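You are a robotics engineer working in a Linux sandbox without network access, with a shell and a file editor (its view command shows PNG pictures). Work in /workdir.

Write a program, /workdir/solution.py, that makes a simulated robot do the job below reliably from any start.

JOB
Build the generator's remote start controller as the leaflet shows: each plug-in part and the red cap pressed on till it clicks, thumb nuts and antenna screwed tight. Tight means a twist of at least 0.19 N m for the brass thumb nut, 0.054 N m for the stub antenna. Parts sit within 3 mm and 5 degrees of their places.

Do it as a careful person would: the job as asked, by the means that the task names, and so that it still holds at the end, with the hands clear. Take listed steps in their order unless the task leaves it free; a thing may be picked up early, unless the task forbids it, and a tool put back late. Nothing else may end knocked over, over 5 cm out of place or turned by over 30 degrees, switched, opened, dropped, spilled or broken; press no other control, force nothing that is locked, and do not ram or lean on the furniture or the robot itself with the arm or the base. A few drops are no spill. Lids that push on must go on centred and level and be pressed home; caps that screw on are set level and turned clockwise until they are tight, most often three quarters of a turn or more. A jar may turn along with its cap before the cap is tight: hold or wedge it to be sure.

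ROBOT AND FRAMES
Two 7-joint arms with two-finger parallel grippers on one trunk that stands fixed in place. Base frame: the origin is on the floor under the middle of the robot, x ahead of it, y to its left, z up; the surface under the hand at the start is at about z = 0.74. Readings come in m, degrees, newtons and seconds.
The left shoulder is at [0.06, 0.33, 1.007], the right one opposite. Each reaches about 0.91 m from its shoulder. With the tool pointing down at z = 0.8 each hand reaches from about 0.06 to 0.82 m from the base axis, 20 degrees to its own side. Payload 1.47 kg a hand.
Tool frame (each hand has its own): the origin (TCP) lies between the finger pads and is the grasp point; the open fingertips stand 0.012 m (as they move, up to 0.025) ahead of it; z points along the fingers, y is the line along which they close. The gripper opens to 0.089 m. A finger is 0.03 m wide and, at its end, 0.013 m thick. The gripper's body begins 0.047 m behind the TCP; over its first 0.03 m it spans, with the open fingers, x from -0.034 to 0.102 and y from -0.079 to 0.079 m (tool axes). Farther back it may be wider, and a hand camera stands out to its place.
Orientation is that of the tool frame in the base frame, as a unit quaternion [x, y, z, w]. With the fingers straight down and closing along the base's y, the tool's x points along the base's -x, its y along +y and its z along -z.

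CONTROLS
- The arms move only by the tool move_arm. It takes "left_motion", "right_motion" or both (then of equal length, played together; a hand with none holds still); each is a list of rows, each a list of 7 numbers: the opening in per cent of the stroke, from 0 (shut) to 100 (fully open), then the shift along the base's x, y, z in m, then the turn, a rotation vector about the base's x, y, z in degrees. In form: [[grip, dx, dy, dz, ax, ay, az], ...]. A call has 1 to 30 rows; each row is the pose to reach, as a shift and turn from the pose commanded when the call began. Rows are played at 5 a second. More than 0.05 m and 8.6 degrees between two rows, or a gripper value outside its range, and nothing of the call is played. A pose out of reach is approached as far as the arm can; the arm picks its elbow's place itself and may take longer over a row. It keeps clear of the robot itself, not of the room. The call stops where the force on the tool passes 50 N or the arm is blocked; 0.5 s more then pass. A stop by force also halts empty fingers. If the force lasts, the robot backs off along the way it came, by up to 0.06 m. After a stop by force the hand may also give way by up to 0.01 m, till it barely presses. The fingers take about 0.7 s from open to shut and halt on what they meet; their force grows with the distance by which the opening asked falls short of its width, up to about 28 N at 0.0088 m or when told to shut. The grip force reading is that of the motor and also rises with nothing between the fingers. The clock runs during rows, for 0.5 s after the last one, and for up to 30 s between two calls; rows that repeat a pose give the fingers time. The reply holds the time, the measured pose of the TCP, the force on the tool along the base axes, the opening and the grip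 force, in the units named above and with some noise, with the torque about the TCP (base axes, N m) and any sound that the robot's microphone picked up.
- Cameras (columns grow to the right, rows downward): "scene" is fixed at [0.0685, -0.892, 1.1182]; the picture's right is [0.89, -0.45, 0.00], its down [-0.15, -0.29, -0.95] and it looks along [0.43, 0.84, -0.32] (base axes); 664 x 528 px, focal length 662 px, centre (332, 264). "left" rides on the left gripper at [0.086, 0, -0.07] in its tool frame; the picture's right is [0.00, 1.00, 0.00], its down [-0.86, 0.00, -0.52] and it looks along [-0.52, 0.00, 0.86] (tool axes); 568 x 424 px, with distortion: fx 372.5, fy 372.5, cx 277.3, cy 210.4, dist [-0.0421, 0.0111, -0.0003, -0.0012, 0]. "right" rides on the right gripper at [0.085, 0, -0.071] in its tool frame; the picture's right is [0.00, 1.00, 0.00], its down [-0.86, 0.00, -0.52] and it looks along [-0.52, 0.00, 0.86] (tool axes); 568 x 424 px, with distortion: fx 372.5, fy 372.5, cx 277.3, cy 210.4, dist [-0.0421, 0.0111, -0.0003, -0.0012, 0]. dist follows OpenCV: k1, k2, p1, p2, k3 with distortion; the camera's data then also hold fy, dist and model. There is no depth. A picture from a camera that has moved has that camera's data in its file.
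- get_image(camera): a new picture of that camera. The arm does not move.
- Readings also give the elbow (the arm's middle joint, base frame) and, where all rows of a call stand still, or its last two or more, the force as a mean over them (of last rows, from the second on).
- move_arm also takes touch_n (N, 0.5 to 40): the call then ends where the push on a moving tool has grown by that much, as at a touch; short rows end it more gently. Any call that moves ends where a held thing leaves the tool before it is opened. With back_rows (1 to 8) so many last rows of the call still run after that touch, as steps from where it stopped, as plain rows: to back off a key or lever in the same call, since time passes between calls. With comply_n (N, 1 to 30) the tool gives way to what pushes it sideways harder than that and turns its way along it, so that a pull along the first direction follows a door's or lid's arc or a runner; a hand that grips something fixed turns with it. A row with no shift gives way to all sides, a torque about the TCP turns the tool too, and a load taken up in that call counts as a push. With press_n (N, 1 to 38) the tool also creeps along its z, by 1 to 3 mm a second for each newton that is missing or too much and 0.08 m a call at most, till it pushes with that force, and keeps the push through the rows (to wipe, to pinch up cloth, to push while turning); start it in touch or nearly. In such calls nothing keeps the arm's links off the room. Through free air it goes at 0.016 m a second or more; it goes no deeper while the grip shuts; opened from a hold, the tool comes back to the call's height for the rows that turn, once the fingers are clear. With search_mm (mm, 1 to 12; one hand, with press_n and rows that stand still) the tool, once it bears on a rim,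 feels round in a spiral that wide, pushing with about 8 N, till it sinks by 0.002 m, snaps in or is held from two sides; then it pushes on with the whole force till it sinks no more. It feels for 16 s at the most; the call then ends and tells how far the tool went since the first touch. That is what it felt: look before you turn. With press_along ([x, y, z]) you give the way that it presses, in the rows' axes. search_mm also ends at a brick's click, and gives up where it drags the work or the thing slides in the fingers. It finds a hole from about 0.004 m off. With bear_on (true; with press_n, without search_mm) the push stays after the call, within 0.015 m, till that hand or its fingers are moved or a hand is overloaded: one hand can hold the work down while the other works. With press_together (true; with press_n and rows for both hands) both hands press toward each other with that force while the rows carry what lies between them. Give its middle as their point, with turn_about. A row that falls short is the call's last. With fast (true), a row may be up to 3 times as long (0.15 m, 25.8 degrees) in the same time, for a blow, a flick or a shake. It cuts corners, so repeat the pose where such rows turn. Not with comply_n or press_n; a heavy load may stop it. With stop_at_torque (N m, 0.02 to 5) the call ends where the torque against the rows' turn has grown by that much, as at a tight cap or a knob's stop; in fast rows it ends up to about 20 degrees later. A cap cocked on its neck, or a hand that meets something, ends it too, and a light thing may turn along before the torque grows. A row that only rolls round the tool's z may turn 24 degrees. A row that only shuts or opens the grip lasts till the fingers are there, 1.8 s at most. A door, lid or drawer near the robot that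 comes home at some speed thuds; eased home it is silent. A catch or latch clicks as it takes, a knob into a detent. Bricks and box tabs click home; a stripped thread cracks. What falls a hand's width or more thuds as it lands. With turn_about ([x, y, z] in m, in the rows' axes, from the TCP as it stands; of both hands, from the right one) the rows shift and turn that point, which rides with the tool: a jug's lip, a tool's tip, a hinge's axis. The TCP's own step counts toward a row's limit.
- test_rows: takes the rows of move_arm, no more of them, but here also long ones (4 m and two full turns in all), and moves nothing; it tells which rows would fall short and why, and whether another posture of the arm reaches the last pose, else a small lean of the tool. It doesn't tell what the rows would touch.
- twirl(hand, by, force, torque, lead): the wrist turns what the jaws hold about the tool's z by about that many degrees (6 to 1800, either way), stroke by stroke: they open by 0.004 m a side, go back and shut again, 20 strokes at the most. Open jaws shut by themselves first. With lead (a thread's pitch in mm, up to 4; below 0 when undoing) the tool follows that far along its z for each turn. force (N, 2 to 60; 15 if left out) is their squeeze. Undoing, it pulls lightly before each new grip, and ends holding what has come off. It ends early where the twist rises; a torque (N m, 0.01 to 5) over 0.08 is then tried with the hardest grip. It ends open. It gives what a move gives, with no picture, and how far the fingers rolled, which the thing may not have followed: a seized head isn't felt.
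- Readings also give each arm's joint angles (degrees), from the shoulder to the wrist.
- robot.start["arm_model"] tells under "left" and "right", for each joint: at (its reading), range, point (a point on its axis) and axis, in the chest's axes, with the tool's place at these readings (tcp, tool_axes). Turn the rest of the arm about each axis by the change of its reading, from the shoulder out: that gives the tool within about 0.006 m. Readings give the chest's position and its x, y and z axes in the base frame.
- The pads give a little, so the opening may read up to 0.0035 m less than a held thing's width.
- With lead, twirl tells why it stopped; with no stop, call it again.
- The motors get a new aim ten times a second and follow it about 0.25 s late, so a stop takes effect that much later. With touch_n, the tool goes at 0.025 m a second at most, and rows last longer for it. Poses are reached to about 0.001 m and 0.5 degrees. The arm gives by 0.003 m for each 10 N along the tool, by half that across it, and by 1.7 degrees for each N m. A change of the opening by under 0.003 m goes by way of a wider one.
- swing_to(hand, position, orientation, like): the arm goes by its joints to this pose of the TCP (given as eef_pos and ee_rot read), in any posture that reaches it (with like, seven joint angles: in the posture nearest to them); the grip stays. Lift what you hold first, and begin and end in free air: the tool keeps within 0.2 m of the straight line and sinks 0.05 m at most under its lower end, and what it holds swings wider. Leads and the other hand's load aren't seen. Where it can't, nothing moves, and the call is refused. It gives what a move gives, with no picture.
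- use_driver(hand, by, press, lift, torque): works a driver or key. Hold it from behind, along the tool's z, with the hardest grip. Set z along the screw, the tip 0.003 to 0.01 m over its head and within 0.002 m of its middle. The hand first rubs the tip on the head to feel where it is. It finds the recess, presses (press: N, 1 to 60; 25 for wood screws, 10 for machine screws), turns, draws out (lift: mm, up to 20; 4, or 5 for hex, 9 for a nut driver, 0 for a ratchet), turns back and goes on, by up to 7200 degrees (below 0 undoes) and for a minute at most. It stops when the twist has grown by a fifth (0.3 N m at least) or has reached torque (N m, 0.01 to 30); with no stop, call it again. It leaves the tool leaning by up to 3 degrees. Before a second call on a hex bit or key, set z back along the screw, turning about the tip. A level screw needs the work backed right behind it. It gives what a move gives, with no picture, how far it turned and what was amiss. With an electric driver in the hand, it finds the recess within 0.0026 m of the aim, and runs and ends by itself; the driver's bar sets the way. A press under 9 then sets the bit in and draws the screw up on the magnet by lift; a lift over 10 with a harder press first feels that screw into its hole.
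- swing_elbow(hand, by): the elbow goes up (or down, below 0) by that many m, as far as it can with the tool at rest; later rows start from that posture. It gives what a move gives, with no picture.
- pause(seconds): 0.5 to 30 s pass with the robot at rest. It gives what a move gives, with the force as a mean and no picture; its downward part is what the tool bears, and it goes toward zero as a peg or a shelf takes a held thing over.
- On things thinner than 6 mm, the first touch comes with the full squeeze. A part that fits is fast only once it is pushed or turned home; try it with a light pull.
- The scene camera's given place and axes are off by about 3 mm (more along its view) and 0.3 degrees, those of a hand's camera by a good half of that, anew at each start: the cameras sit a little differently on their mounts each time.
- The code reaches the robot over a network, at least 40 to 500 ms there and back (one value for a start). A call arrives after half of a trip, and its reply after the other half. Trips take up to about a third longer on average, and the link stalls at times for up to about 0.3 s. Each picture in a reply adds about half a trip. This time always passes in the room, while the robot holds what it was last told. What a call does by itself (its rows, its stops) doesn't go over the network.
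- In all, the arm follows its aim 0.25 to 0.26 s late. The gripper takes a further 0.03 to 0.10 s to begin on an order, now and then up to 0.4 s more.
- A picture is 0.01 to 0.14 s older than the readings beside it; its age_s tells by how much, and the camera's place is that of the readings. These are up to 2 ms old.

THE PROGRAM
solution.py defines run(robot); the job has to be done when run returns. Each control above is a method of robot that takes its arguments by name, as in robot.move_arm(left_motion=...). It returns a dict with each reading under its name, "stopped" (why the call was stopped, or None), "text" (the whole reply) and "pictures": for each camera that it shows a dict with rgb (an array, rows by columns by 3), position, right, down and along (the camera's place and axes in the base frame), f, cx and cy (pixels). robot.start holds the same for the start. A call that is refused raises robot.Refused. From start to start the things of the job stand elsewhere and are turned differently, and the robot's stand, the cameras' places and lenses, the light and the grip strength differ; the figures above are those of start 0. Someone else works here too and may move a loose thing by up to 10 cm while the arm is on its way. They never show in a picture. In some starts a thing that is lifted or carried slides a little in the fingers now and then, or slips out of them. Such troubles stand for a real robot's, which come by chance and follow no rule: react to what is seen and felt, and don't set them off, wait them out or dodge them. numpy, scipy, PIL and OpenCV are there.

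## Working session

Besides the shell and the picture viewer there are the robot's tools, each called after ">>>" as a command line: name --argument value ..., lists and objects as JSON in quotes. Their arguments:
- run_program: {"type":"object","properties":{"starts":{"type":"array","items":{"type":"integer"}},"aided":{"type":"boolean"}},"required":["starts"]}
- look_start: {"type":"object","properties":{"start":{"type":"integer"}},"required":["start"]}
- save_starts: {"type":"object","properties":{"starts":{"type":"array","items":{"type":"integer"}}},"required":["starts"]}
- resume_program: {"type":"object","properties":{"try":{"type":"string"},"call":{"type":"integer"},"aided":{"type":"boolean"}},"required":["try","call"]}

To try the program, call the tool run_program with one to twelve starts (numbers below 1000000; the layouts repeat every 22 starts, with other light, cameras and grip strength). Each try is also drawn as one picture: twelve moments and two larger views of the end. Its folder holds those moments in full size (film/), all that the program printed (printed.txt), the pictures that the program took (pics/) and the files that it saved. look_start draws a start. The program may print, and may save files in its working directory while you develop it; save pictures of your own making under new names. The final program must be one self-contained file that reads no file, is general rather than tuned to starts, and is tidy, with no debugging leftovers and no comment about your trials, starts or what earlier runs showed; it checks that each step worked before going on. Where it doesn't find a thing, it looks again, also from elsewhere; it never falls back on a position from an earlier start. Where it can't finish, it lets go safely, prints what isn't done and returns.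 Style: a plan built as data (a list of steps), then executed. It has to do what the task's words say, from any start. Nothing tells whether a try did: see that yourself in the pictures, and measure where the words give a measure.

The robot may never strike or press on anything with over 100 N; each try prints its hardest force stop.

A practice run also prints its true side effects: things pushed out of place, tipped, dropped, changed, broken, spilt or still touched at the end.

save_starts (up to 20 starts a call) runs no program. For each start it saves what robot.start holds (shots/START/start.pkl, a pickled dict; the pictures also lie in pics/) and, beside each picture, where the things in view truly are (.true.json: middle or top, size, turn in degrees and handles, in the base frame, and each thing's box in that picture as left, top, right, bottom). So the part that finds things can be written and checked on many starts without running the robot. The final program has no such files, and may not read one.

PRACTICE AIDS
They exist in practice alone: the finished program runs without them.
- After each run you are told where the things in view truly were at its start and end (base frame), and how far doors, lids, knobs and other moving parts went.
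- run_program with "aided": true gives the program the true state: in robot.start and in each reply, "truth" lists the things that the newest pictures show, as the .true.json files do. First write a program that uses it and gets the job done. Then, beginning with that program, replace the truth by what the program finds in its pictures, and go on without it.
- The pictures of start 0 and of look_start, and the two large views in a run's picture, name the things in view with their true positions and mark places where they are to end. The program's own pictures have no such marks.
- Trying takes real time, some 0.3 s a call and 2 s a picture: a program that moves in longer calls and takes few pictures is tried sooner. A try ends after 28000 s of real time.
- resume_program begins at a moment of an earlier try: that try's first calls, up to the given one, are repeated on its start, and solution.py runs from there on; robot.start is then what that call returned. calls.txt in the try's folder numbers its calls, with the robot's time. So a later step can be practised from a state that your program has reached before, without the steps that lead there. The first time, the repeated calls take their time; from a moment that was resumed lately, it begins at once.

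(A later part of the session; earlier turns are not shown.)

```bash
cd /workdir; cat src/k_station.py src/l_eyes.py
```

```text
# ---------------------------------------------------------------- getting about

class Station:
    """The robot's two arms and what it knows of the table."""
    RISES = (0, 0.012, 0.03, 0.06, 0.1, 0.15, 0.21)
    SWING_ROOM = 13 * MM
    LOWEST = 28 * MM  # how far above the bare table a load is carried

    def __init__(self, robot):
        self.arms = self.left, self.right = [Arm(robot, name) for name in ('left', 'right')]
        self.table = 0.74
        self.things, self.given_up, self.mirages = [], [], []
        self.mapped = None, None

    def lying(self, *without):
        """The things that no hand holds."""
        return [thing for thing in self.things if thing not in without and all(thing is not arm.load for arm in self.arms)]

    def terrain(self, *without):
        things = self.lying(*without)
        state = [self.table] + [(thing.name, thing.T.tobytes()) for thing in things]
        if state != self.mapped[0]:
            self.mapped = state, Terrain(self.table, things)
        return self.mapped[1]

    def ladder(self, arm, T, joints):
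        """The poses straight above one that the arm reaches: each with its rise and posture."""
        poses = np.array([shift(z=rise) @ T for rise in self.RISES])
        postures, reached = arm.kinematics.inverse(poses, joints, rounds=15)
        return [rung for rung, ok in zip(zip(self.RISES, poses, postures), reached) if ok] or [(0, T, joints)]

    def route(self, arm, target, joints):
        """The lowest two poses, over the tool and over the target, between which the arm swings clear."""
        pairs, narrow = itertools.product(self.ladder(arm, arm.tool, arm.joints), self.ladder(arm, target, joints)), None
        for start, end in sorted(pairs, key=lambda pair: pair[0][0] + pair[1][0]):
            count = 4 + int(np.abs(end[2] - start[2]).max() / 3)
            room = arm.room(self.terrain(), np.linspace(start[2], end[2], count)).min()
            if room >= self.SWING_ROOM:
                return start, end
            if room >= self.SWING_ROOM / 2:
                narrow = start, end
        return narrow

    def approach(self, arm, target, last):
        """Brings the tool to a pose in a posture from which it can go on to the `last` pose."""
        joints = arm.kinematics.inverse(last[None])[0]
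        self.travel(arm, target, arm.kinematics.inverse(target[None], joints, rounds=15)[0][0])

    def travel(self, arm, target, joints):
        """Brings the tool to a pose in free air, over whatever is in the way."""
        self.park(self.right if arm is self.left else self.left)
        if self.go(arm, target, joints):
            return
        if not arm.load:
            self.park(arm)
        if arm.load or not self.go(arm, target, joints):
            raise Trouble('there is no clear way')

    def go(self, arm, target, joints):
        """Gets to a pose by gliding (first, with a load) or by swinging; tells whether it got there."""
        arm.stopped = None
        for way in (self.glide, self.swing) if arm.load else (self.swing, self.glide):
            if way(arm, target, joints):
                if arm.stopped:
                    raise Trouble(f'the {arm.name} arm was stopped on its way')
                if distance(arm.tool, target) < 5 * MM and angle_between(arm.tool, target) < 4:
                    return True
        return False

    def swing(self, arm, target, joints):
        """Rises, swings by the joints and comes down; tells whether there was a clear way."""
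        route = self.route(arm, target, joints)
        if not route:
            return False
        (rise, above, _), (drop, over, posture) = route
        if rise:
            arm.move(above)
        try:
            arm.swing(over, posture)
        except Refusal:
            arm.follow(arm.kinematics.forward(self.between(arm, posture))[0][1:])
        if drop and not arm.stopped:
            arm.move(target)
        return True

    def between(self, arm, joints):
        """The postures on the way of a swing, close enough together to be played as rows."""
        tools = arm.kinematics.forward(np.linspace(arm.joints, joints, 11))[0]
        rows = 10 * np.maximum(angle_between(tools[1:], tools[:-1]) / 6.5, distance(tools[1:], tools[:-1]) / 0.025).max()
        return np.linspace(arm.joints, joints, 3 + int(rows))

    def glide(self, arm, target, joints):
        """Goes straight across, no higher than need be; tells whether there was such a way."""
        terrain, postures = self.terrain(), self.between(arm, joints)
        tools = arm.kinematics.forward(postures)[0]
        tools[:, :3, 3] = np.linspace(arm.tool[:3, 3], target[:3, 3], len(tools))
        tools[[0, -1]] = arm.tool, target
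        points = apply(tools, arm.outline())
        lifts = (np.maximum(terrain.height(points, 14) + self.SWING_ROOM, self.table + self.LOWEST) - points[..., 2]).max(1)
        lifts[[0, -1]] = np.maximum(lifts[[0, -1]], 0)
        heights, rows = ndimage.maximum_filter(tools[:, 2, 3] + lifts, 3), np.arange(len(tools))
        tools[:, 2, 3] = (heights - 0.012 * np.abs(rows[:, None] - rows)).max(1)
        postures, reached = arm.kinematics.inverse(tools, postures, rounds=20)
        if not reached.all() or terrain.room(arm.spine(postures)).min() < self.SWING_ROOM:
            return False
        if distance(arm.tool, tools[0]) > 4 * MM:
            arm.move(tools[0])
        if not arm.stopped:
            arm.follow(tools[1:])
        if not arm.stopped and distance(arm.tool, target) > 2 * MM:
            arm.move(target)
        return True

    def park(self, arm):
        """Takes an arm up and to its own side."""
        rest = pose(rot(Z, -20 * arm.side) @ rot(Y, 180), (0.31, 0.55 * arm.side, self.table + 0.3))
        if distance(arm.tool, rest) > 0.02 and not self.go(arm, rest, arm.kinematics.inverse(rest[None])[0][0]):
            raise Trouble(f'the {arm.name} arm cannot be taken out of the way')

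    def look_from(self, arm, poses):
        """A picture from the first of the tool's poses that is clear and within reach."""
        poses = np.array(poses)
        postures, reached = arm.kinematics.inverse(poses)
        for k in np.flatnonzero(reached & (arm.room(self.terrain(), postures) >= self.SWING_ROOM))[:3]:
            with contextlib.suppress(Trouble):
                self.travel(arm, poses[k], postures[k])
                arm.play(np.zeros((1, 6)))
                return arm.picture()
        return None

    def look_at(self, arm, point, reach, elevation, azimuth):
        """A picture of a point, from as near the given direction as can be."""
        changes = itertools.product((0, -10, 10, -20, 20), (0, -15, 15, -30, 30, -50, 50), (0, 0.04, 0.08))
        changes = sorted(changes, key=lambda c: abs(c[0]) + abs(c[1]) / 2 + 300 * c[2])
        return self.look_from(arm, [arm.looking(point, reach + far, min(elevation + up, 85), azimuth + aside) for up, aside, far in changes])

# ---------------------------------------------------------------- finding things

class Misplaced(Trouble):
    """A thing has to be taken up again."""


class Lost(Misplaced):
    """A thing is not where it was taken to be."""

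    def __init__(self, thing):
        super().__init__(f'the {thing.name} is not where it was')
        self.thing = thing


class Eyes(Station):
    """Finds the things on the table and keeps track of them."""
    # points to look at (ahead of the base's middle, and to the arm's side), distances, elevations, and azimuths toward the other side
    SWEEP = [((-0.04, 0.2), 0.34, 62, 0), ((0.19, 0.2), 0.34, 60, 0), ((0.19, 0.42), 0.34, 60, 0), ((-0.04, 0.42), 0.34, 62, 0),
             ((0.0, 0.36), 0.34, 58, 90), ((0.2, 0.3), 0.33, 55, 70), ((0.16, 0.0), 0.28, 60, 60)]
    SECOND_SWEEP = [((-0.08, 0.1), 0.27, 70, 60), ((-0.05, 0.3), 0.27, 70, -50), ((-0.03, 0.52), 0.3, 65, -50), ((0.25, 0.5), 0.3, 60, -30),
                    ((0.3, 0.3), 0.3, 55, 10), ((0.13, 0.28), 0.27, 75, -40), ((0.28, 0.12), 0.28, 55, 30), ((0.08, 0.08), 0.26, 75, 0)]
    AROUND_BASE = [((0, 0), 0.26, 50, 0), ((0, 0), 0.25, 48, 90), ((0, 0), 0.26, 65, 165), ((0, 0), 0.27, 62, -50)]

    def the(self, kind):
        return next((thing for thing in self.things if thing.kind is kind), None)

    def missing(self):
        """The kinds of the things that have yet to be found."""
        known = collections.Counter(thing.kind for thing in self.things)
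        return [kind for kind in (BOARD, COVER, *PARTS) for _ in range(kind.count - known[kind])]

    def nearest_arm(self, point):
        return self.left if point[1] > 0 else self.right

    def on_table(self, points, inset=0.0):
        """Whether points lie over the part of the table that is in front of the leaflet or beside it."""
        x, y, _ = np.moveaxis(apply(inv(self.the(BASE).T), points), -1, 0)
        inside = (np.abs(x) < 0.6 - inset) & (y > inset - 0.155) & (y < 0.5 - inset)
        if self.the(LEAFLET):
            x, y, _ = np.moveaxis(apply(inv(self.the(LEAFLET).T), points), -1, 0)
            inside &= (y < -inset) | (np.abs(x) > 0.21 + inset)
        return inside

    def sweep(self, arm, stops):
        base = self.the(BASE).centre
        views = [self.look_at(arm, base + (ahead, aside * arm.side, 0), reach, elevation, -azimuth * arm.side)
                 for (ahead, aside), reach, elevation, azimuth in stops]
        return [view for view in views if view]

    def find_base(self):
        views = [arm.first_view for arm in self.arms]
        for arm, x, y in ((self.right, 0.47, -0.03), (self.left, 0.47, 0.15), (self.right, 0.47, -0.2), (self.left, 0.6, 0.0)):
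            views += filter(None, [self.look_at(arm, np.array([x, y, self.table]), 0.42, 68, 0)])
            for camera in (self.left.camera, self.right.camera):
                learn_colours(camera, [view for view in views if view.camera is camera])
            T, support = locate_large(BASE, [Evidence(view) for view in views], self.table, GRID[..., 0] > 0)
            if support > 0.33:
                self.things.append(Thing(BASE, T))
                return views
        raise Trouble('the base was not found')

    def find_large(self, kinds, views):
        evidence = [Evidence(view, self.lying()) for view in views]
        for kind in kinds:
            free = self.on_table(GRID) & (self.terrain().height(GRID, 5) < self.table + 2 * MM)
            T, support = locate_large(kind, evidence, self.table, free)
            if support > 0.25:
                self.things.append(Thing(kind, T))

    def find_missing(self, views, searched):
        """Looks in the pictures for the things that have yet to be found."""
        self.find_large([kind for kind in self.missing() if kind.large], views)
        for dark in (False, True):
            wanted = [kind for kind in self.missing() if not kind.large and (kind.key == 'black') == dark]
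            if wanted:
                self.things += find_parts(wanted, views, self.table, self.lying() + self.mirages, searched & self.on_table(GRID))

    def survey(self):
        """Finds the base, corrects the cameras by it, and finds everything else."""
        views = self.find_base()
        base, closest = self.the(BASE), []
        for arm in (self.right, self.left):
            wide, close = self.sweep(arm, self.SWEEP), self.sweep(arm, self.AROUND_BASE)
            base.T = calibrate(base.shape, base.T, close)
            balance_colours(arm.camera, base, close)
            views += wide
            closest += close
            learn_colours(arm.camera, [view for view in views + close if view.camera is arm.camera])
        self.find_large((BOARD, COVER, LEAFLET, TRAY, PEG_BOARD), views)
        self.find_missing(views + closest, True)
        self.search_everywhere([self.SECOND_SWEEP], 0)

    def search_everywhere(self, sweeps, spared):
        """Goes through some sweeps with both arms till no more than `spared` things are missing."""
        for stops in sweeps:
            if len(self.missing()) > spared:
                self.find_missing([view for arm in sorted(self.arms, key=lambda arm: -arm.tool[0, 3]) for view in self.sweep(arm, stops)], True)

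    def search_around(self, point):
        """Looks for a missing thing within a hand's length of a point, and then farther off."""
        arm, count = self.nearest_arm(point), len(self.missing())
        views = []
        for stops in ((0, -70), (50, -130)):
            views += filter(None, [self.look_at(arm, point, 0.31, 68, azimuth * arm.side) for azimuth in stops])
            self.find_missing(views, np.linalg.norm(GRID[..., :2] - point[:2], axis=2) < 0.16)
            if len(self.missing()) < count:
                return
        self.search_everywhere([self.SWEEP], count - 1)

    def comb_board(self, kind):
        """Looks for a part all over the board by its shape, since its colour may not stand out there."""
        evidence = [Evidence(view, self.lying()) for arm in self.arms for view in self.sweep(arm, self.AROUND_BASE[:2])]
        points = apply(self.the(BOARD).T, MM * np.array([(x, y, SOCKET_TOP) for x in range(-90, 91, 12) for y in range(-60, 61, 12)]))
        ground = firm_ground(self.table, self.lying())
        guesses = [(kind, locate_part(kind, point, evidence, ground, Hull([]), False)) for point in points if evidence]
        self.things += best_guesses(guesses, [kind], self.lying(), 0.25)

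    def around(self, thing):
        """What may hide a thing."""
        hull = hull_near(thing.centre, self.lying(thing), thing.shape.radius + 0.04)
        held = [(solid, arm.tool @ arm.hold) for arm in self.arms if arm.load not in (None, thing) for solid in arm.load.shape.opaque]
        return Hull(hull.placed + held)

    def support(self, thing, T, views):
        """The share of a thing's edges that the pictures show at a pose."""
        found, total = edge_support(thing.shape, T, views, self.around(thing))
        return found / (total + 10)

    def refit_level(self, thing, views):
        """Measures the board or the cover afresh; tells what share of its edges the pictures show."""
        others = self.around(thing)
        poses = [fit_edges(thing.shape, shift(*3.5 * MM * offset) @ thing.T, views, (8, 6, 4, 3, 2, 2), others, LEVEL)
                 for offset in (0 * X, X, -X, Y, -Y)]
        supports = [self.support(thing, T, views) for T in poses]
        thing.T = poses[np.argmax(supports)]
        return max(supports)

    def close_views(self, arm, thing):
        """Pictures of a thing from close by, from the two sides on which it shows best."""
        reach = 0.175 + 0.7 * thing.shape.radius
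        points = apply(thing.T, thing.shape.skin.points[::1 + len(thing.shape.skin.points) // 60])
        blocking = Hull([(solid, other.T) for other in self.lying(thing) for solid in other.shape.bulk
                         if np.linalg.norm(other.centre - thing.centre) < other.shape.radius + 0.05])
        outward = math.degrees(math.atan2(*(thing.centre - arm.kinematics.shoulder)[1::-1]))
        stops = list(itertools.product((52, 68), outward + np.arange(-150, 181, 30)))
        poses = np.array([arm.looking(thing.centre, reach, *stop) for stop in stops])
        postures, reached = arm.kinematics.inverse(poses)
        costs = np.array([3 * blocking.hides(points, (T @ arm.mount)[:3, 3], -MM).mean() for T in poses])
        costs += [elevation / 100 + abs(azimuth - outward) / 600 + 0.5 * (abs(azimuth - outward) > 125) for elevation, azimuth in stops]
        costs[~reached | (arm.room(self.terrain(), postures) < self.SWING_ROOM)] = np.inf
        views = []
        while len(views) < 2 and np.isfinite(costs.min()):
            best = costs.argmin()
            views += filter(None, [self.look_from(arm, poses[[best]])])
            costs += [max(0, 80 - abs((azimuth - stops[best][1] + 180) % 360 - 180)) / 60 for _, azimuth in stops]
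            costs[best] = np.inf
        views = views or list(filter(None, [self.look_at(arm, thing.centre, reach + 0.06, 45, outward)]))
        if not views:
            raise Trouble(f'the {thing.name} cannot be looked at')
        return views

    def neighbours(self, thing, reach):
        """The loose parts that come within a distance of a thing, the nearest first."""
        points = apply(thing.T, thing.shape.outside[::4])
        gaps = {other: np.linalg.norm(apply(other.T, other.shape.outside[::4])[:, None, :2] - points[:, :2], axis=2).min()
                for other in self.lying(thing) if not (other.fitted or other.kind.large) and distance(other.T, thing.T) < 0.3}
        return sorted([other for other in gaps if gaps[other] < reach], key=gaps.get)

    def refit_part(self, thing, views):
        """Measures a part afresh, and makes sure of what it is; tells whether the pictures show it."""
        evidence = [Evidence(view, self.lying(thing)) for view in views]
        under = firm_ground(self.table, self.lying())
        alike = {other.kind: other for other in self.things
                 if other.kind.key == thing.kind.key and not (other.sure or other.fitted or other.kind.large)}
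        fits = {kind: locate_part(kind, apply(thing.T, thing.kind.key_point), evidence, under, self.around(thing))
                for kind in [thing.kind] + [kind for kind in alike if not (kind is thing.kind or thing.sure)]}
        kind = max(fits, key=lambda kind: fits[kind].merit * fits[kind].support)
        if not plausible(fits[kind]):
            return False
        if kind is not thing.kind:
            alike[kind].become(thing.kind)
            thing.become(kind)
        thing.T, thing.sure = fits[kind].T, fits[kind].support > 0.45
        return True

    def inspect(self, thing):
        """Measures a thing from close by, along with the parts next to it."""
        views = self.close_views(self.nearest_arm(thing.centre), thing)
        if thing.kind.large:
            if self.refit_level(thing, views) < 0.3:
                raise Lost(thing)
            return
        for other in self.neighbours(thing, 0.025):
            if all(view.shows(other.centre[None], None, 30)[0] for view in views):
                if not (other.sure and assess(other.shape, other.T, [Evidence(view, self.lying(other)) for view in views]).support > 0.35):
                    self.refit_part(other, views)
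        if not self.refit_part(thing, views):
            if self.was_given_up(thing, 10 * MM):
                self.mirages.append(thing)
            raise Lost(thing)

    def was_given_up(self, thing, within=4 * MM):
        """Whether a thing of this kind has gone missing from this very place before."""
        return any(other.kind is thing.kind and np.linalg.norm(other.centre - thing.centre) < within for other in self.given_up)

    def still_there(self, thing, view):
        """Whether a picture shows a thing where it was measured, as far as it can show it."""
        if self.was_given_up(thing):
            return True
        if thing.kind.large:
            return self.support(thing, thing.T, [view]) > 0.25
        fit = assess(thing.shape, thing.T, [Evidence(view, self.lying(thing))])
        return fit.area < 120 or fit.odds > 2.5 or plausible(fit, 0.15)
```

```bash
cd /workdir; cat src/m_hands.py
```

```text
# ---------------------------------------------------------------- taking things and putting them down

class Hands(Eyes):
    """Picks things up and puts them down."""
    HOVER = 45 * MM

    def free_spots(self, thing):
        """For each arm, level places with room around them, each with its worth; the last ones are for both arms."""
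        terrain, cover = self.terrain(thing), self.the(COVER)
        points = GRID[::5, ::5].reshape(-1, 3) + self.table * Z
        points = [points[self.on_table(points, 0.075)]]
        if self.the(TRAY):
            points.append(apply(self.the(TRAY).T, MM * np.array([(x, y, TRAY_TOP) for x in (-70, 0, 70) for y in (-39, 39)])))
        if cover and cover.fitted:
            points.append(apply(cover.T, MM * np.array([(x, y, COVER_TOP) for x in (-10, 10) for y in (-50, 50)])))
        points, ring = np.vstack(points), np.array([heading(a) for a in range(0, 360, 30)])
        rises = [terrain.height(points[:, None] + radius * ring, 22).max(1) - points[:, 2] for radius in (0.012, 0.035, 0.06, 0.085)]
        room = -0.3 * sum(rise > 3 * MM for rise in rises) - 0.5 * (rises[1] > 0.5 * MM)
        room -= np.abs(points[:, 2] - self.table - TRAY_TOP * MM) < MM
        room[rises[0] > 0.5 * MM] = -np.inf
        room -= sum(np.linalg.norm(points - stay, axis=1) < 0.05 for stay in thing.stays[:-1])

        def best(merits, worths, count):
            found = []
            while len(found) < count and np.isfinite(merits.max()):
                found.append((points[merits.argmax()], worths[merits.argmax()]))
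                merits = np.where(np.linalg.norm(points - found[-1][0], axis=1) < 0.07, -np.inf, merits)
            return found

        outs = {arm: points[:, :2] - arm.kinematics.shoulder[:2] for arm in self.arms}
        reaches = {arm: np.linalg.norm(out, axis=1) for arm, out in outs.items()}
        shared, spots = best(0.04 * room - np.maximum(*reaches.values()), room - 0.3, 2), {}
        for arm, out in outs.items():
            worths = room - 5 * np.maximum(np.abs(reaches[arm] - 0.45) - 0.05, 0) - 0.5 * np.abs(np.arctan2(out[:, 1], out[:, 0]))
            spots[arm] = best(worths, worths, 3) + shared
        return spots

    def plan_staging(self, thing, goals, most_lean):
        """The safest grip for laying a part on a free spot, or None."""
        plan = functools.partial(staging_grip, self.arms, self.terrain(thing), thing, self.free_spots(thing), goals, most_lean)
        grip = plan()
        for gap in (4, 9) if tilt_of(thing.T) > 135 else ():
            if safety(grip) < 1.75:
                grip = max(grip, plan(gap=gap * MM), key=safety)
        if not grip or not thing.laid_out and safety(grip) < SAFE:
            grip = max(grip, plan(rough=True), key=safety)
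        return grip

    def plan_sliding(self, thing):
        """A pinch for sliding a part out of a tight place on the table, or None."""
        flat = apply(thing.T, thing.shape.corners)[:, 2].min() < self.table + 1.5 * MM
        if flat and not thing.laid_out and thing.slides < 3:
            return sliding_grip(self.arms, self.terrain(thing), thing, self.on_table)
        return None

    def lies_on(self, other, thing):
        points = apply(thing.T, thing.shape.outside[::2])
        return other.centre[2] > thing.centre[2] + 3 * MM and np.mean(Terrain(0.0, [other]).height(points) > points[:, 2]) > 0.08

    def set_aside(self, thing, goals=(), most_lean=0, depth=2):
        """Lays a part that has been measured on a free spot, or else the part that is in its way."""
        covered = [other for other in self.neighbours(thing, 3 * MM) if self.lies_on(other, thing)]
        grip = None if covered and depth else self.plan_staging(thing, goals, most_lean)
        pinch = None if covered or safety(grip) >= SAFE else self.plan_sliding(thing)
        in_the_way = covered or self.neighbours(thing, 0.025)
        if pinch:
            self.slide(thing, pinch)
        elif grip:
            self.take(thing, grip)
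            self.put_down(grip.arm, grip.goal)
            thing.stays.append(thing.centre)
        elif in_the_way and depth:
            self.inspect(in_the_way[0])
            self.set_aside(in_the_way[0], depth=depth - 1)
        else:
            raise Trouble(f'the {thing.name} cannot be gripped where it lies')

    def close_on(self, thing, grip):
        """Closes the fingers on a thing."""
        arm, tool = grip.arm, grip.start @ grip.pose
        out = unit(Z - tool[2, 1] * tool[:3, 1])
        rise = apply(thing.T, thing.shape.corners)[:, 2].max() - apply(tool, finger_sweep(round(grip.width / MM), 2))[:, 2].min()
        near = shift(*min(rise + 4 * MM, 20 * MM) * out) @ tool
        arm.tried += [tool, grip.goal @ grip.pose]
        if abs(arm.opening - grip.width - 2 * grip.slack) > MM:
            arm.set_opening(grip.width + 2 * grip.slack)
        self.approach(arm, shift(z=max(0.025, rise - 0.012)) @ near, tool)
        if not self.still_there(thing, arm.picture()):
            raise Lost(thing)
        arm.settle(near, touch_n=6 if rise > 0.03 else None)
        if not arm.feel_to(tool):
            thing.bumps += 1
            raise Trouble(f'the fingers met something on their way down to the {thing.name}')
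        arm.set_opening(0)
        arm.grasp = arm.gap

    def slide(self, thing, grip):
        """Pinches a part and slides it along the table."""
        arm = grip.arm
        self.close_on(thing, grip)
        thing.slides += 1
        arm.move(grip.goal @ grip.pose, speed=0.025, touch_n=12)
        thing.T = shift(z=-MM) @ arm.tool @ inv(grip.pose)
        arm.set_opening(max(arm.gap, grip.width) + 4 * MM)
        self.withdraw(arm)

    def take(self, thing, grip):
        """Grips a thing and lifts it."""
        arm, tool = grip.arm, grip.start @ grip.pose
        self.close_on(thing, grip)
        if not -6 * MM < arm.grasp - grip.width < 3 * MM or arm.grasp < 3 * MM:
            arm.set_opening(grip.width + 2 * grip.slack)
            raise Lost(thing) if arm.grasp < 3 * MM else Trouble(f'the fingers did not close on the {thing.name} as they should')
        arm.load, arm.hold, arm.source = thing, inv(grip.pose), grip.start
        arm.hold[:3, 3] += (inv(arm.tool) @ tool)[:3, 3] * (1, 0, 1)
        arm.move_by((self.LOWEST + 2 * MM) * Z, touch_n=15)
        self.check_load(arm)
        if arm.stopped:
            self.release(arm, grip.slack)
            raise Trouble(f'the {thing.name} did not come free')

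    def check_load(self, arm):
        """Makes sure that the fingers still hold their load."""
        thing = arm.load
        thing.T = arm.tool @ arm.hold
        if arm.gap < 3 * MM:
            arm.load = None
            raise Lost(thing)

    def bring(self, arm, goal, above):
        """Carries the load to some height above a pose."""
        try:
            self.approach(arm, shift(z=above) @ goal @ inv(arm.hold), goal @ inv(arm.hold))
        finally:
            self.check_load(arm)

    def put_down(self, arm, goal):
        """Lowers the load till it bears, and lets go."""
        self.bring(arm, goal, 0.035)
        self.measure_hold(arm)
        arm.move(shift(z=-0.005) @ goal @ inv(arm.hold), speed=0.012, touch_n=2)
        self.check_load(arm)
        self.release(arm, 3 * MM)

    def shed(self, arm):
        """Sets a part that has slipped out of its hold on a free spot, with the fingers wide open."""
        spot = self.free_spots(arm.load)[arm][0][0]
        tool = pose(tool_axes(Y, 0), spot + (fingertip(arm.gap) + 2 * MM) * Z)
        self.approach(arm, shift(z=0.06) @ tool, tool)
        arm.move(tool, speed=0.012, touch_n=2)
        self.release(arm, 15 * MM)

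    def release(self, arm, slack):
        """Lets go of the load and lifts the fingers off it."""
        thing = arm.load
        thing.T, arm.load = arm.tool @ arm.hold, None
        arm.set_opening(min(arm.gap + 2 * slack, STROKE))
        self.withdraw(arm)

    def withdraw(self, arm):
        arm.move_by(self.HOVER * Z, speed=0.1)

    def measure_hold(self, arm):
        """Looks where the load sits between the fingers."""
        view, thing = arm.picture(), arm.load
        self.check_load(arm)
        upward = thing.T[:3, :3] @ arm.source[2, :3]
        evidence = Evidence(view, self.lying(), in_hand=True)
        fit = locate_held(thing.shape, thing.T, evidence, arm.tool[:3, 1], upward)
        if not thing.kind.large and (abs(arm.gap - arm.grasp) > 4 * MM or fit.odds < -1.2 and fit.support < 0.1):
            self.shed(arm)
            raise Lost(thing)
        if thing.kind is COVER:  # its clear walls tell no more than how far it has slid down
            thing.T = shift(z=fit.T[2, 3] - thing.T[2, 3]) @ thing.T
        else:
            thing.T = fit.T if thing.kind.large else temper(thing.shape, thing.T, fit, evidence)
        arm.hold = inv(arm.tool) @ thing.T
```

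```bash
cd /workdir; sed -n 1,190p src/n_job.py
```

```text
# ---------------------------------------------------------------- the job

# The ways in which things go on: the method that puts one on its seat, and the method that makes sure of it there.
SET_ON, PLUG_IN, SCREW_ON = ('lower_on', 'check_place'), ('press_in', 'click_home'), ('thread_on', 'screw_tight')

# tight (N m): the twist that it has to withstand; final (N m): the twist that it is then given; pitch and length (mm) of
# the thread; tips (mm): how far above the seat the fingertips turn it; squeeze (N): how hard they hold it
Thread = collections.namedtuple('Thread', 'tight final pitch length tips squeeze')
NUT_THREAD, ANTENNA_THREAD = Thread(0.2, 0.27, 1.0, 7, 5, 24), Thread(0.06, 0.085, 0.7, 2.2, 55, 15)

# host and seat (mm): where the thing goes; entry (mm): how far above its seat it first meets the host;
# lean (degrees): how far the tool may lean on it
Step = collections.namedtuple('Step', 'way kind host seat entry lean thread', defaults=(0, None))

PLAN = [
    Step(SET_ON, BOARD, BASE, (0, 0, POST_TOP), 19),
    *[Step(SCREW_ON, NUT, BASE, (a * BOARD_STUD, 0, POST_TOP + BOARD_TOP), 17, thread=NUT_THREAD) for a in SIDES],
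    *[Step(PLUG_IN, FUSES[colour], BOARD, (x, 0, SOCKET_TOP), 11.2, 55) for colour, x in FUSE_X.items()],
    *[Step(PLUG_IN, BLOCKS[colour], BOARD, (x, FRONT_Y, SOCKET_TOP), 8, 15) for colour, x in BLOCK_X.items()],
    *[Step(PLUG_IN, MODULES[colour], BOARD, (x, FRONT_Y, SOCKET_TOP), 7.2, 15) for colour, x in MODULE_X.items()],
    *[Step(PLUG_IN, RELAY, BOARD, (x, RELAY_Y, SOCKET_TOP), 8, 15) for x in RELAY_X],
    Step(SET_ON, COVER, BASE, (0, 0, PLATE_TOP), 21, 35),
    *[Step(SCREW_ON, NUT, BASE, (a * EAR_STUD, 0, PLATE_TOP + EAR_TOP), 17, thread=NUT_THREAD) for a in SIDES],
    Step(PLUG_IN, CAP, COVER, (*CAP_STEM, 75), 10, 10),
    Step(SCREW_ON, ANTENNA, COVER, (*ANTENNA_STUD, 72.8), 11, thread=ANTENNA_THREAD),
]


class Missing(Exception):
    """A thing is nowhere to be found."""


class Job(Hands):
    """Carries out the steps of the plan."""
    TRIES = 10
    ROLL = 23  # degrees that the wrist rolls in one row
    HOME = 2.5 * MM  # how near its seat a thing counts as on it

    def seat(self, step):
        return self.the(step.host).T @ shift(*np.multiply(step.seat, MM))

    def check_host(self, step):
        """Measures the board or the cover again before the first thing goes on it: its nuts may have shifted it."""
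        host = self.the(step.host)
        if step.host is not BASE and not host.sure:
            laid = host.T
            if self.refit_level(host, self.close_views(self.nearest_arm(host.centre), host)) < 0.3 or distance(host.T, laid) > 4 * MM:
                host.T = laid
            host.sure = True

    def goals(self, step):
        """The poses in which the thing may be let go."""
        return shift(z=MM * (step.thread.length if step.thread else 2 * step.kind.large)) @ self.seat(step) @ step.kind.symmetries

    def choose(self, kind):
        """The loose thing of a kind that is the easiest to take; it is looked for if none is known."""
        def loose():
            return [thing for thing in self.things if thing.kind is kind and not thing.fitted]

        for stops in (self.SECOND_SWEEP, self.AROUND_BASE, self.SWEEP):
            if not loose():
                self.search_everywhere([stops], 0)
                self.mirages.clear()
            if not loose() and stops is self.AROUND_BASE and not kind.large:
                self.comb_board(kind)
        if not loose():
            raise Missing(f'no {kind.name} was found')
        return min(loose(), key=lambda thing: tilt_of(thing.T) / 100 + distance(thing.T, self.the(BASE).T))

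    def in_the_way(self, step):
        """The loose parts that lie where a step needs room; those of its own kind last."""
        seat = self.seat(step)
        things = [thing for thing in self.neighbours(Thing(step.kind, seat), 0.02) if thing.centre[2] > seat[2, 3] - 0.03]
        return sorted(things, key=lambda thing: thing.kind is step.kind)

    def fetch(self, step):
        """Clears the seat and takes the thing, after laying it better if need be; returns the grip."""
        for _ in range(8):
            blockers = self.in_the_way(step)
            thing = blockers[0] if blockers else self.choose(step.kind)
            self.inspect(thing)
            crowding = self.neighbours(thing, 0.02) if thing.bumps > 1 else []
            if crowding:
                thing.bumps = 0
                self.inspect(crowding[0])
                self.set_aside(crowding[0])
            elif thing.kind is step.kind and len(blockers) < 2:
                grip = self.plan_direct(thing, step)
                if grip:
                    self.take(thing, grip)
                    return grip
                if thing.kind.large:
                    raise Trouble(f'the {thing.name} is out of reach')
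                self.set_aside(thing, self.goals(step), step.lean)
            elif blockers:
                self.set_aside(thing)
        raise Trouble(f'the {step.kind.name} could not be laid so as to be gripped')

    def plan_direct(self, thing, step):
        if any(self.lies_on(other, thing) for other in self.neighbours(thing, 3 * MM)) and not thing.kind.large:
            return None
        grip = direct_grip(self.arms, self.terrain(thing), thing, self.goals(step), step.lean)
        return grip if grip and grip.firmness > FIRM else None

    def aim(self, step, grip):
        """Brings the load just over its seat, measuring it on the way; returns the pose that it is to take."""
        arm = grip.arm
        goal = self.seat(step) @ pose((inv(self.seat(step)) @ grip.goal)[:3, :3])
        clear = 0.065 if step.kind is COVER else max(step.entry * MM + 0.012, 0.025)
        self.bring(arm, goal, clear + 0.012)
        for _ in range(3):
            aimed = shift(z=clear) @ goal
            arm.move(aimed @ inv(arm.hold), speed=0.08, rest=1)
            self.measure_hold(arm)
            if distance(arm.load.T, aimed) < 2.5 * MM and angle_between(arm.load.T, aimed) < 4:
                break
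        arm.settle(shift(z=step.entry * MM + 0.003) @ goal @ inv(arm.hold), speed=0.06, touch_n=8 if step.kind is COVER else None)
        return goal

    def height(self, arm, goal):
        """How far the load is above a pose."""
        self.check_load(arm)
        return arm.load.T[2, 3] - goal[2, 3]

    def start(self, step, grip, depth, force):
        """Lowers the load into or over what takes it, feeling about if need be, till it is within `depth` of its seat."""
        arm, arm.clicked = grip.arm, False
        for _ in range(3):
            goal = self.aim(step, grip)
            arm.move(shift(z=-0.003) @ goal @ inv(arm.hold), speed=0.015, touch_n=3.5)
            if (self.height(arm, goal) > depth or step.way is PLUG_IN) and not arm.clicked:
                arm.press(force, (0, 0), search_mm=4)
            if step.kind.large and self.height(arm, goal) > depth:
                arm.press(force, 1.5 * np.sin(np.linspace(0, 2 * math.pi, 20)))
            if self.height(arm, goal) <= depth and level_distance(arm.load.T, goal) < 4.5 * MM or arm.clicked:
                return SimpleNamespace(thing=arm.load, arm=arm, goal=goal, width=arm.gap, turned=0, doubtful=False)
            self.withdraw(arm)
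        raise Trouble(f'the {step.kind.name} did not find its seat')

    def find_rise(self, placed):
        """How far a part stands above its seat, seen from two sides."""
        thing, goal = placed.thing, placed.goal
        fit = locate_seated(thing.shape, goal, [Evidence(view, self.lying(thing)) for view in self.close_views(placed.arm, thing)])
        thing.T = fit.T
        if not plausible(fit) or level_distance(fit.T, goal) > 3.5 * MM or tilt_of(fit.T) > 12:
            raise Misplaced(f'the {thing.name} is not on its seat')
        return fit.T[2, 3] - goal[2, 3]

    def lower_on(self, step, grip):
        """Lowers the board or the cover over its studs."""
        placed = self.start(step, grip, 4.5 * MM, 10)
        self.release(grip.arm, 3 * MM)
        return placed

    def check_place(self, step, placed):
        """Makes sure that the board or the cover lies in its place."""
        thing = placed.thing
        thing.T = placed.goal
        self.inspect(thing)
        if distance(thing.T, placed.goal) > self.HOME or angle_between(thing.T, placed.goal) > 2:
            raise Misplaced(f'the {thing.name} is not in its place')

    def press_in(self, step, grip):
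        """Presses a part into its socket."""
        arm = grip.arm
        for _ in range(3):
            placed = self.start(step, grip, step.entry * MM - self.HOME, 10)
            for force in (16, 24):
                if not arm.clicked:
                    arm.press(force)
            height = self.height(arm, placed.goal)
            if arm.clicked or level_distance(arm.load.T, placed.goal) < 3 * MM and height < step.entry * MM / 2:
                self.release(arm, 2 * MM)
                return placed
            self.withdraw(arm)
        raise Trouble(f'the {step.kind.name} did not go into its socket')

    def click_home(self, step, placed):
        """Makes sure that a part has clicked home; if not, pushes it with the shut fingers."""
        if not placed.arm.clicked:
            self.find_rise(placed)
            self.push(placed.arm, placed.thing)
        if not placed.arm.clicked and self.find_rise(placed) > MM:
            raise (Misplaced if placed.doubtful else Trouble)(f'the {step.kind.name} did not click')
        placed.thing.T = placed.goal

    def push(self, arm, thing):
        """Presses on the top of a part with the shut fingers."""
        top = apply(thing.T, thing.shape.high * Z)
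```

```bash
cd /workdir; sed -n 191,360p src/n_job.py
```

```text
        tools = np.array([pose(tool_axes(heading(yaw_of(thing.T) + yaw), 0), top + fingertip(0) * Z) for yaw in range(0, 360, 90)])
        room = self.terrain(thing).room(apply(shift(z=-0.01) @ tools, fingers_shape(0).outside), 3, FINE)
        tool = tools[np.argmax(arm.ease(self.terrain(), tools) + room / MM - angle_between(tools, arm.tool) / 360)]
        arm.set_opening(0)
        self.approach(arm, shift(z=0.035) @ tool, tool)
        arm.move(shift(z=-0.004) @ tool, speed=0.02, touch_n=4)
        for force in (22, 35):
            arm.press(force)
            if arm.clicked:
                break
        self.withdraw(arm)
        arm.set_opening(0.05)

    def thread_on(self, step, grip):
        """Sets a nut or the antenna on its stud; the antenna is given two turns to stand by itself."""
        arm, thread = grip.arm, step.thread
        placed = self.start(step, grip, thread.length * MM + self.HOME, 8)
        if step.kind is ANTENNA:
            placed.turned, _ = arm.twirl(720, thread.final, force=thread.squeeze, lead=thread.pitch)
        self.release(arm, 2.5 * MM)
        placed.thing.T = shift(z=thread.length * MM) @ placed.goal
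        return placed

    def screw_tight(self, step, placed):
        """Turns a nut or the antenna down its stud till it is tight; looks at it if that comes too soon or not at all."""
        arm, thing, thread = placed.arm, placed.thing, step.thread
        if placed.doubtful and self.find_rise(placed) > thread.length * MM + 2 * self.HOME:
            raise Misplaced(f'the {thing.name} is not on its thread')
        tool, span = self.longest_roll(placed, thread.tips * MM)
        arm.set_opening(placed.width + 5 * MM)
        self.approach(arm, shift(z=self.HOVER) @ tool, tool)
        try:
            arm.settle(shift(z=thing.shape.high[2] + (thread.length + 4 - thread.tips) * MM) @ tool)
            if not arm.feel_to(tool):
                raise Trouble(f'the fingers met something on their way down to the {thing.name}')
            tight = self.run_down(placed, thread, tool, span)
        finally:
            arm.set_opening(placed.width + 5 * MM)
            self.withdraw(arm)
        if not tight or placed.turned < 0.6 * 360 * thread.length / thread.pitch and self.find_rise(placed) > self.HOME:
            raise Trouble(f'the {thing.name} did not get tight on its seat')
        thing.T = placed.goal

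    def longest_roll(self, placed, tips):
        """The longest clockwise roll around a part that the open fingers have room for: the tool's first pose, and the degrees."""
        arm, terrain, width = placed.arm, self.terrain(placed.thing), round(placed.width / MM)
        first = pose(tool_axes(Y, 0), placed.goal[:3, 3] + (fingertip(placed.width) + tips) * Z)
        yaws = np.arange(150, -151, -2) - arm.side * arm.kinematics.inverse(first[None])[0][0, 6]
        tools = nudge(first, spins(yaws))
        free = terrain.room(apply(tools, finger_sweep(width, 2)), 3, FINE) > 0.9 * MM
        free &= terrain.room(apply(tools, palm_outline(width)), 1, (3,)) > 2.9 * MM
        spans = np.array([2 * np.argmin(np.r_[free[k:k + 70], False]) - 2 for k in range(len(free))])
        best = np.argmax(spans - angle_between(tools, arm.tool) / 60)
        if spans[best] < 14:
            raise Trouble(f'there is no room to turn the {placed.thing.name}')
        span = min(spans[best], self.ROLL * round(spans[best] / self.ROLL))
        return nudge(tools[best], spins((span - spans[best]) / 2)), span

    def run_down(self, placed, thread, tool, span):
        """Turns a part in strokes of `span` degrees from the tool's pose; tells whether it got tight."""
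        arm, expected = placed.arm, 360 * thread.length / thread.pitch
        arm.set_opening(placed.width - 5 * MM)
        if arm.gap < placed.width - 3.5 * MM:
            raise Trouble(f'the {placed.thing.name} is not between the fingers')
        if span > 100:
            return any(self.twist(placed, thread, tool, 720, lead=thread.pitch) for _ in range(4 + round(expected / 720)))
        rolls = np.linspace(0, -span, 1 + math.ceil(span / self.ROLL))
        angles = np.r_[rolls, rolls[-1], rolls[::-1]]
        openings = placed.width + np.where(np.arange(len(angles)) <= len(rolls), -4 * MM, 4.5 * MM)
        repeats, due = 30 // len(angles), True
        for _ in range(round((expected + 1500) / span / repeats)):
            if due and self.twist(placed, thread, tool, min(span, 42)):
                return True
            arm.opening = openings[-1]
            arm.move(tool)
            arm.play(spins(np.tile(angles, repeats)), np.tile(openings, repeats), stop_at_torque=0.1)
            placed.turned += span * repeats / (2 if arm.stopped else 1)
            due = arm.stopped or placed.turned > expected + 360
        return False

    def twist(self, placed, thread, tool, degrees, **options):
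        """Turns a part; tells whether it withstands the twist that counts as tight, and if so gives it the final one."""
        for _ in range(3):
            rolled, withstood = self.twirl_from(placed, tool, degrees, thread.tight, force=thread.squeeze, **options)
            if not withstood:
                return False
            if rolled <= 6:
                break
        for _ in range(2):
            self.twirl_from(placed, tool, min(degrees, 36), thread.final, force=thread.squeeze, **options)
        return True

    def twirl_from(self, placed, tool, degrees, torque, **options):
        """Turns a part from the tool's pose, which is centred on it meanwhile."""
        arm = placed.arm
        arm.set_opening(placed.width + 4.5 * MM)
        arm.move(tool)
        rolled, withstood = arm.twirl(degrees, torque, **options)
        closing = arm.tool[:3, 1]
        tool[:3, 3] += closing * (closing @ (arm.tool[:3, 3] - tool[:3, 3]))
        placed.turned += rolled
        return rolled, withstood

    def recover(self, trouble):
        """Gets the hands empty and clear after some trouble, and looks for what has gone missing."""
        lost = trouble.thing if isinstance(trouble, Lost) else None
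        if lost:
            self.things.remove(lost)
            self.given_up.append(lost)
        for arm in self.arms:
            if arm.tool[2, 3] < self.table + 0.2:
                self.withdraw(arm)
            if arm.load:
                self.check_load(arm)
                self.put_down(arm, arm.source)
        if lost:
            self.search_around(np.r_[lost.centre[:2], self.table])

    def finish(self):
        """Leaves the hands empty and clear."""
        with contextlib.suppress(Trouble, ValueError):
            self.recover(None)
        for arm in self.arms:
            try:
                if arm.load:
                    arm.move_by((self.table - arm.tool[2, 3]) * Z, speed=0.02, touch_n=3)
                    self.release(arm, 5 * MM)
                self.park(arm)
            except Trouble as trouble:
                print(f'The {arm.name} arm is not parked: {trouble}')

    def carry_out(self, step):
        """Does one step, and tries again after any trouble."""
        put, secure = (getattr(self, name) for name in step.way)
        trouble = placed = None
        for arm in self.arms:
            arm.tried = []
        for _ in range(self.TRIES):
            try:
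                if trouble:
                    self.recover(trouble)
                if not placed:
                    self.check_host(step)
                    placed = put(step, self.fetch(step))
                secure(step, placed)
                placed.thing.fitted = True
                return
            except (Trouble, ValueError) as next_trouble:
                trouble, placed = next_trouble, None if isinstance(next_trouble, Misplaced) else placed
                if placed:
                    placed.doubtful = True
                print(f'{step.kind.name}: {trouble}')
        raise trouble


def run(robot):
    job, left = Job(robot), list(PLAN)
    try:
        job.survey()
        while left:
            job.carry_out(left[0])
            left.pop(0)
    except Exception as trouble:
        print(f'Stopped: {trouble}. Not done: ' + ', '.join(step.kind.name for step in left))
    job.finish()
```

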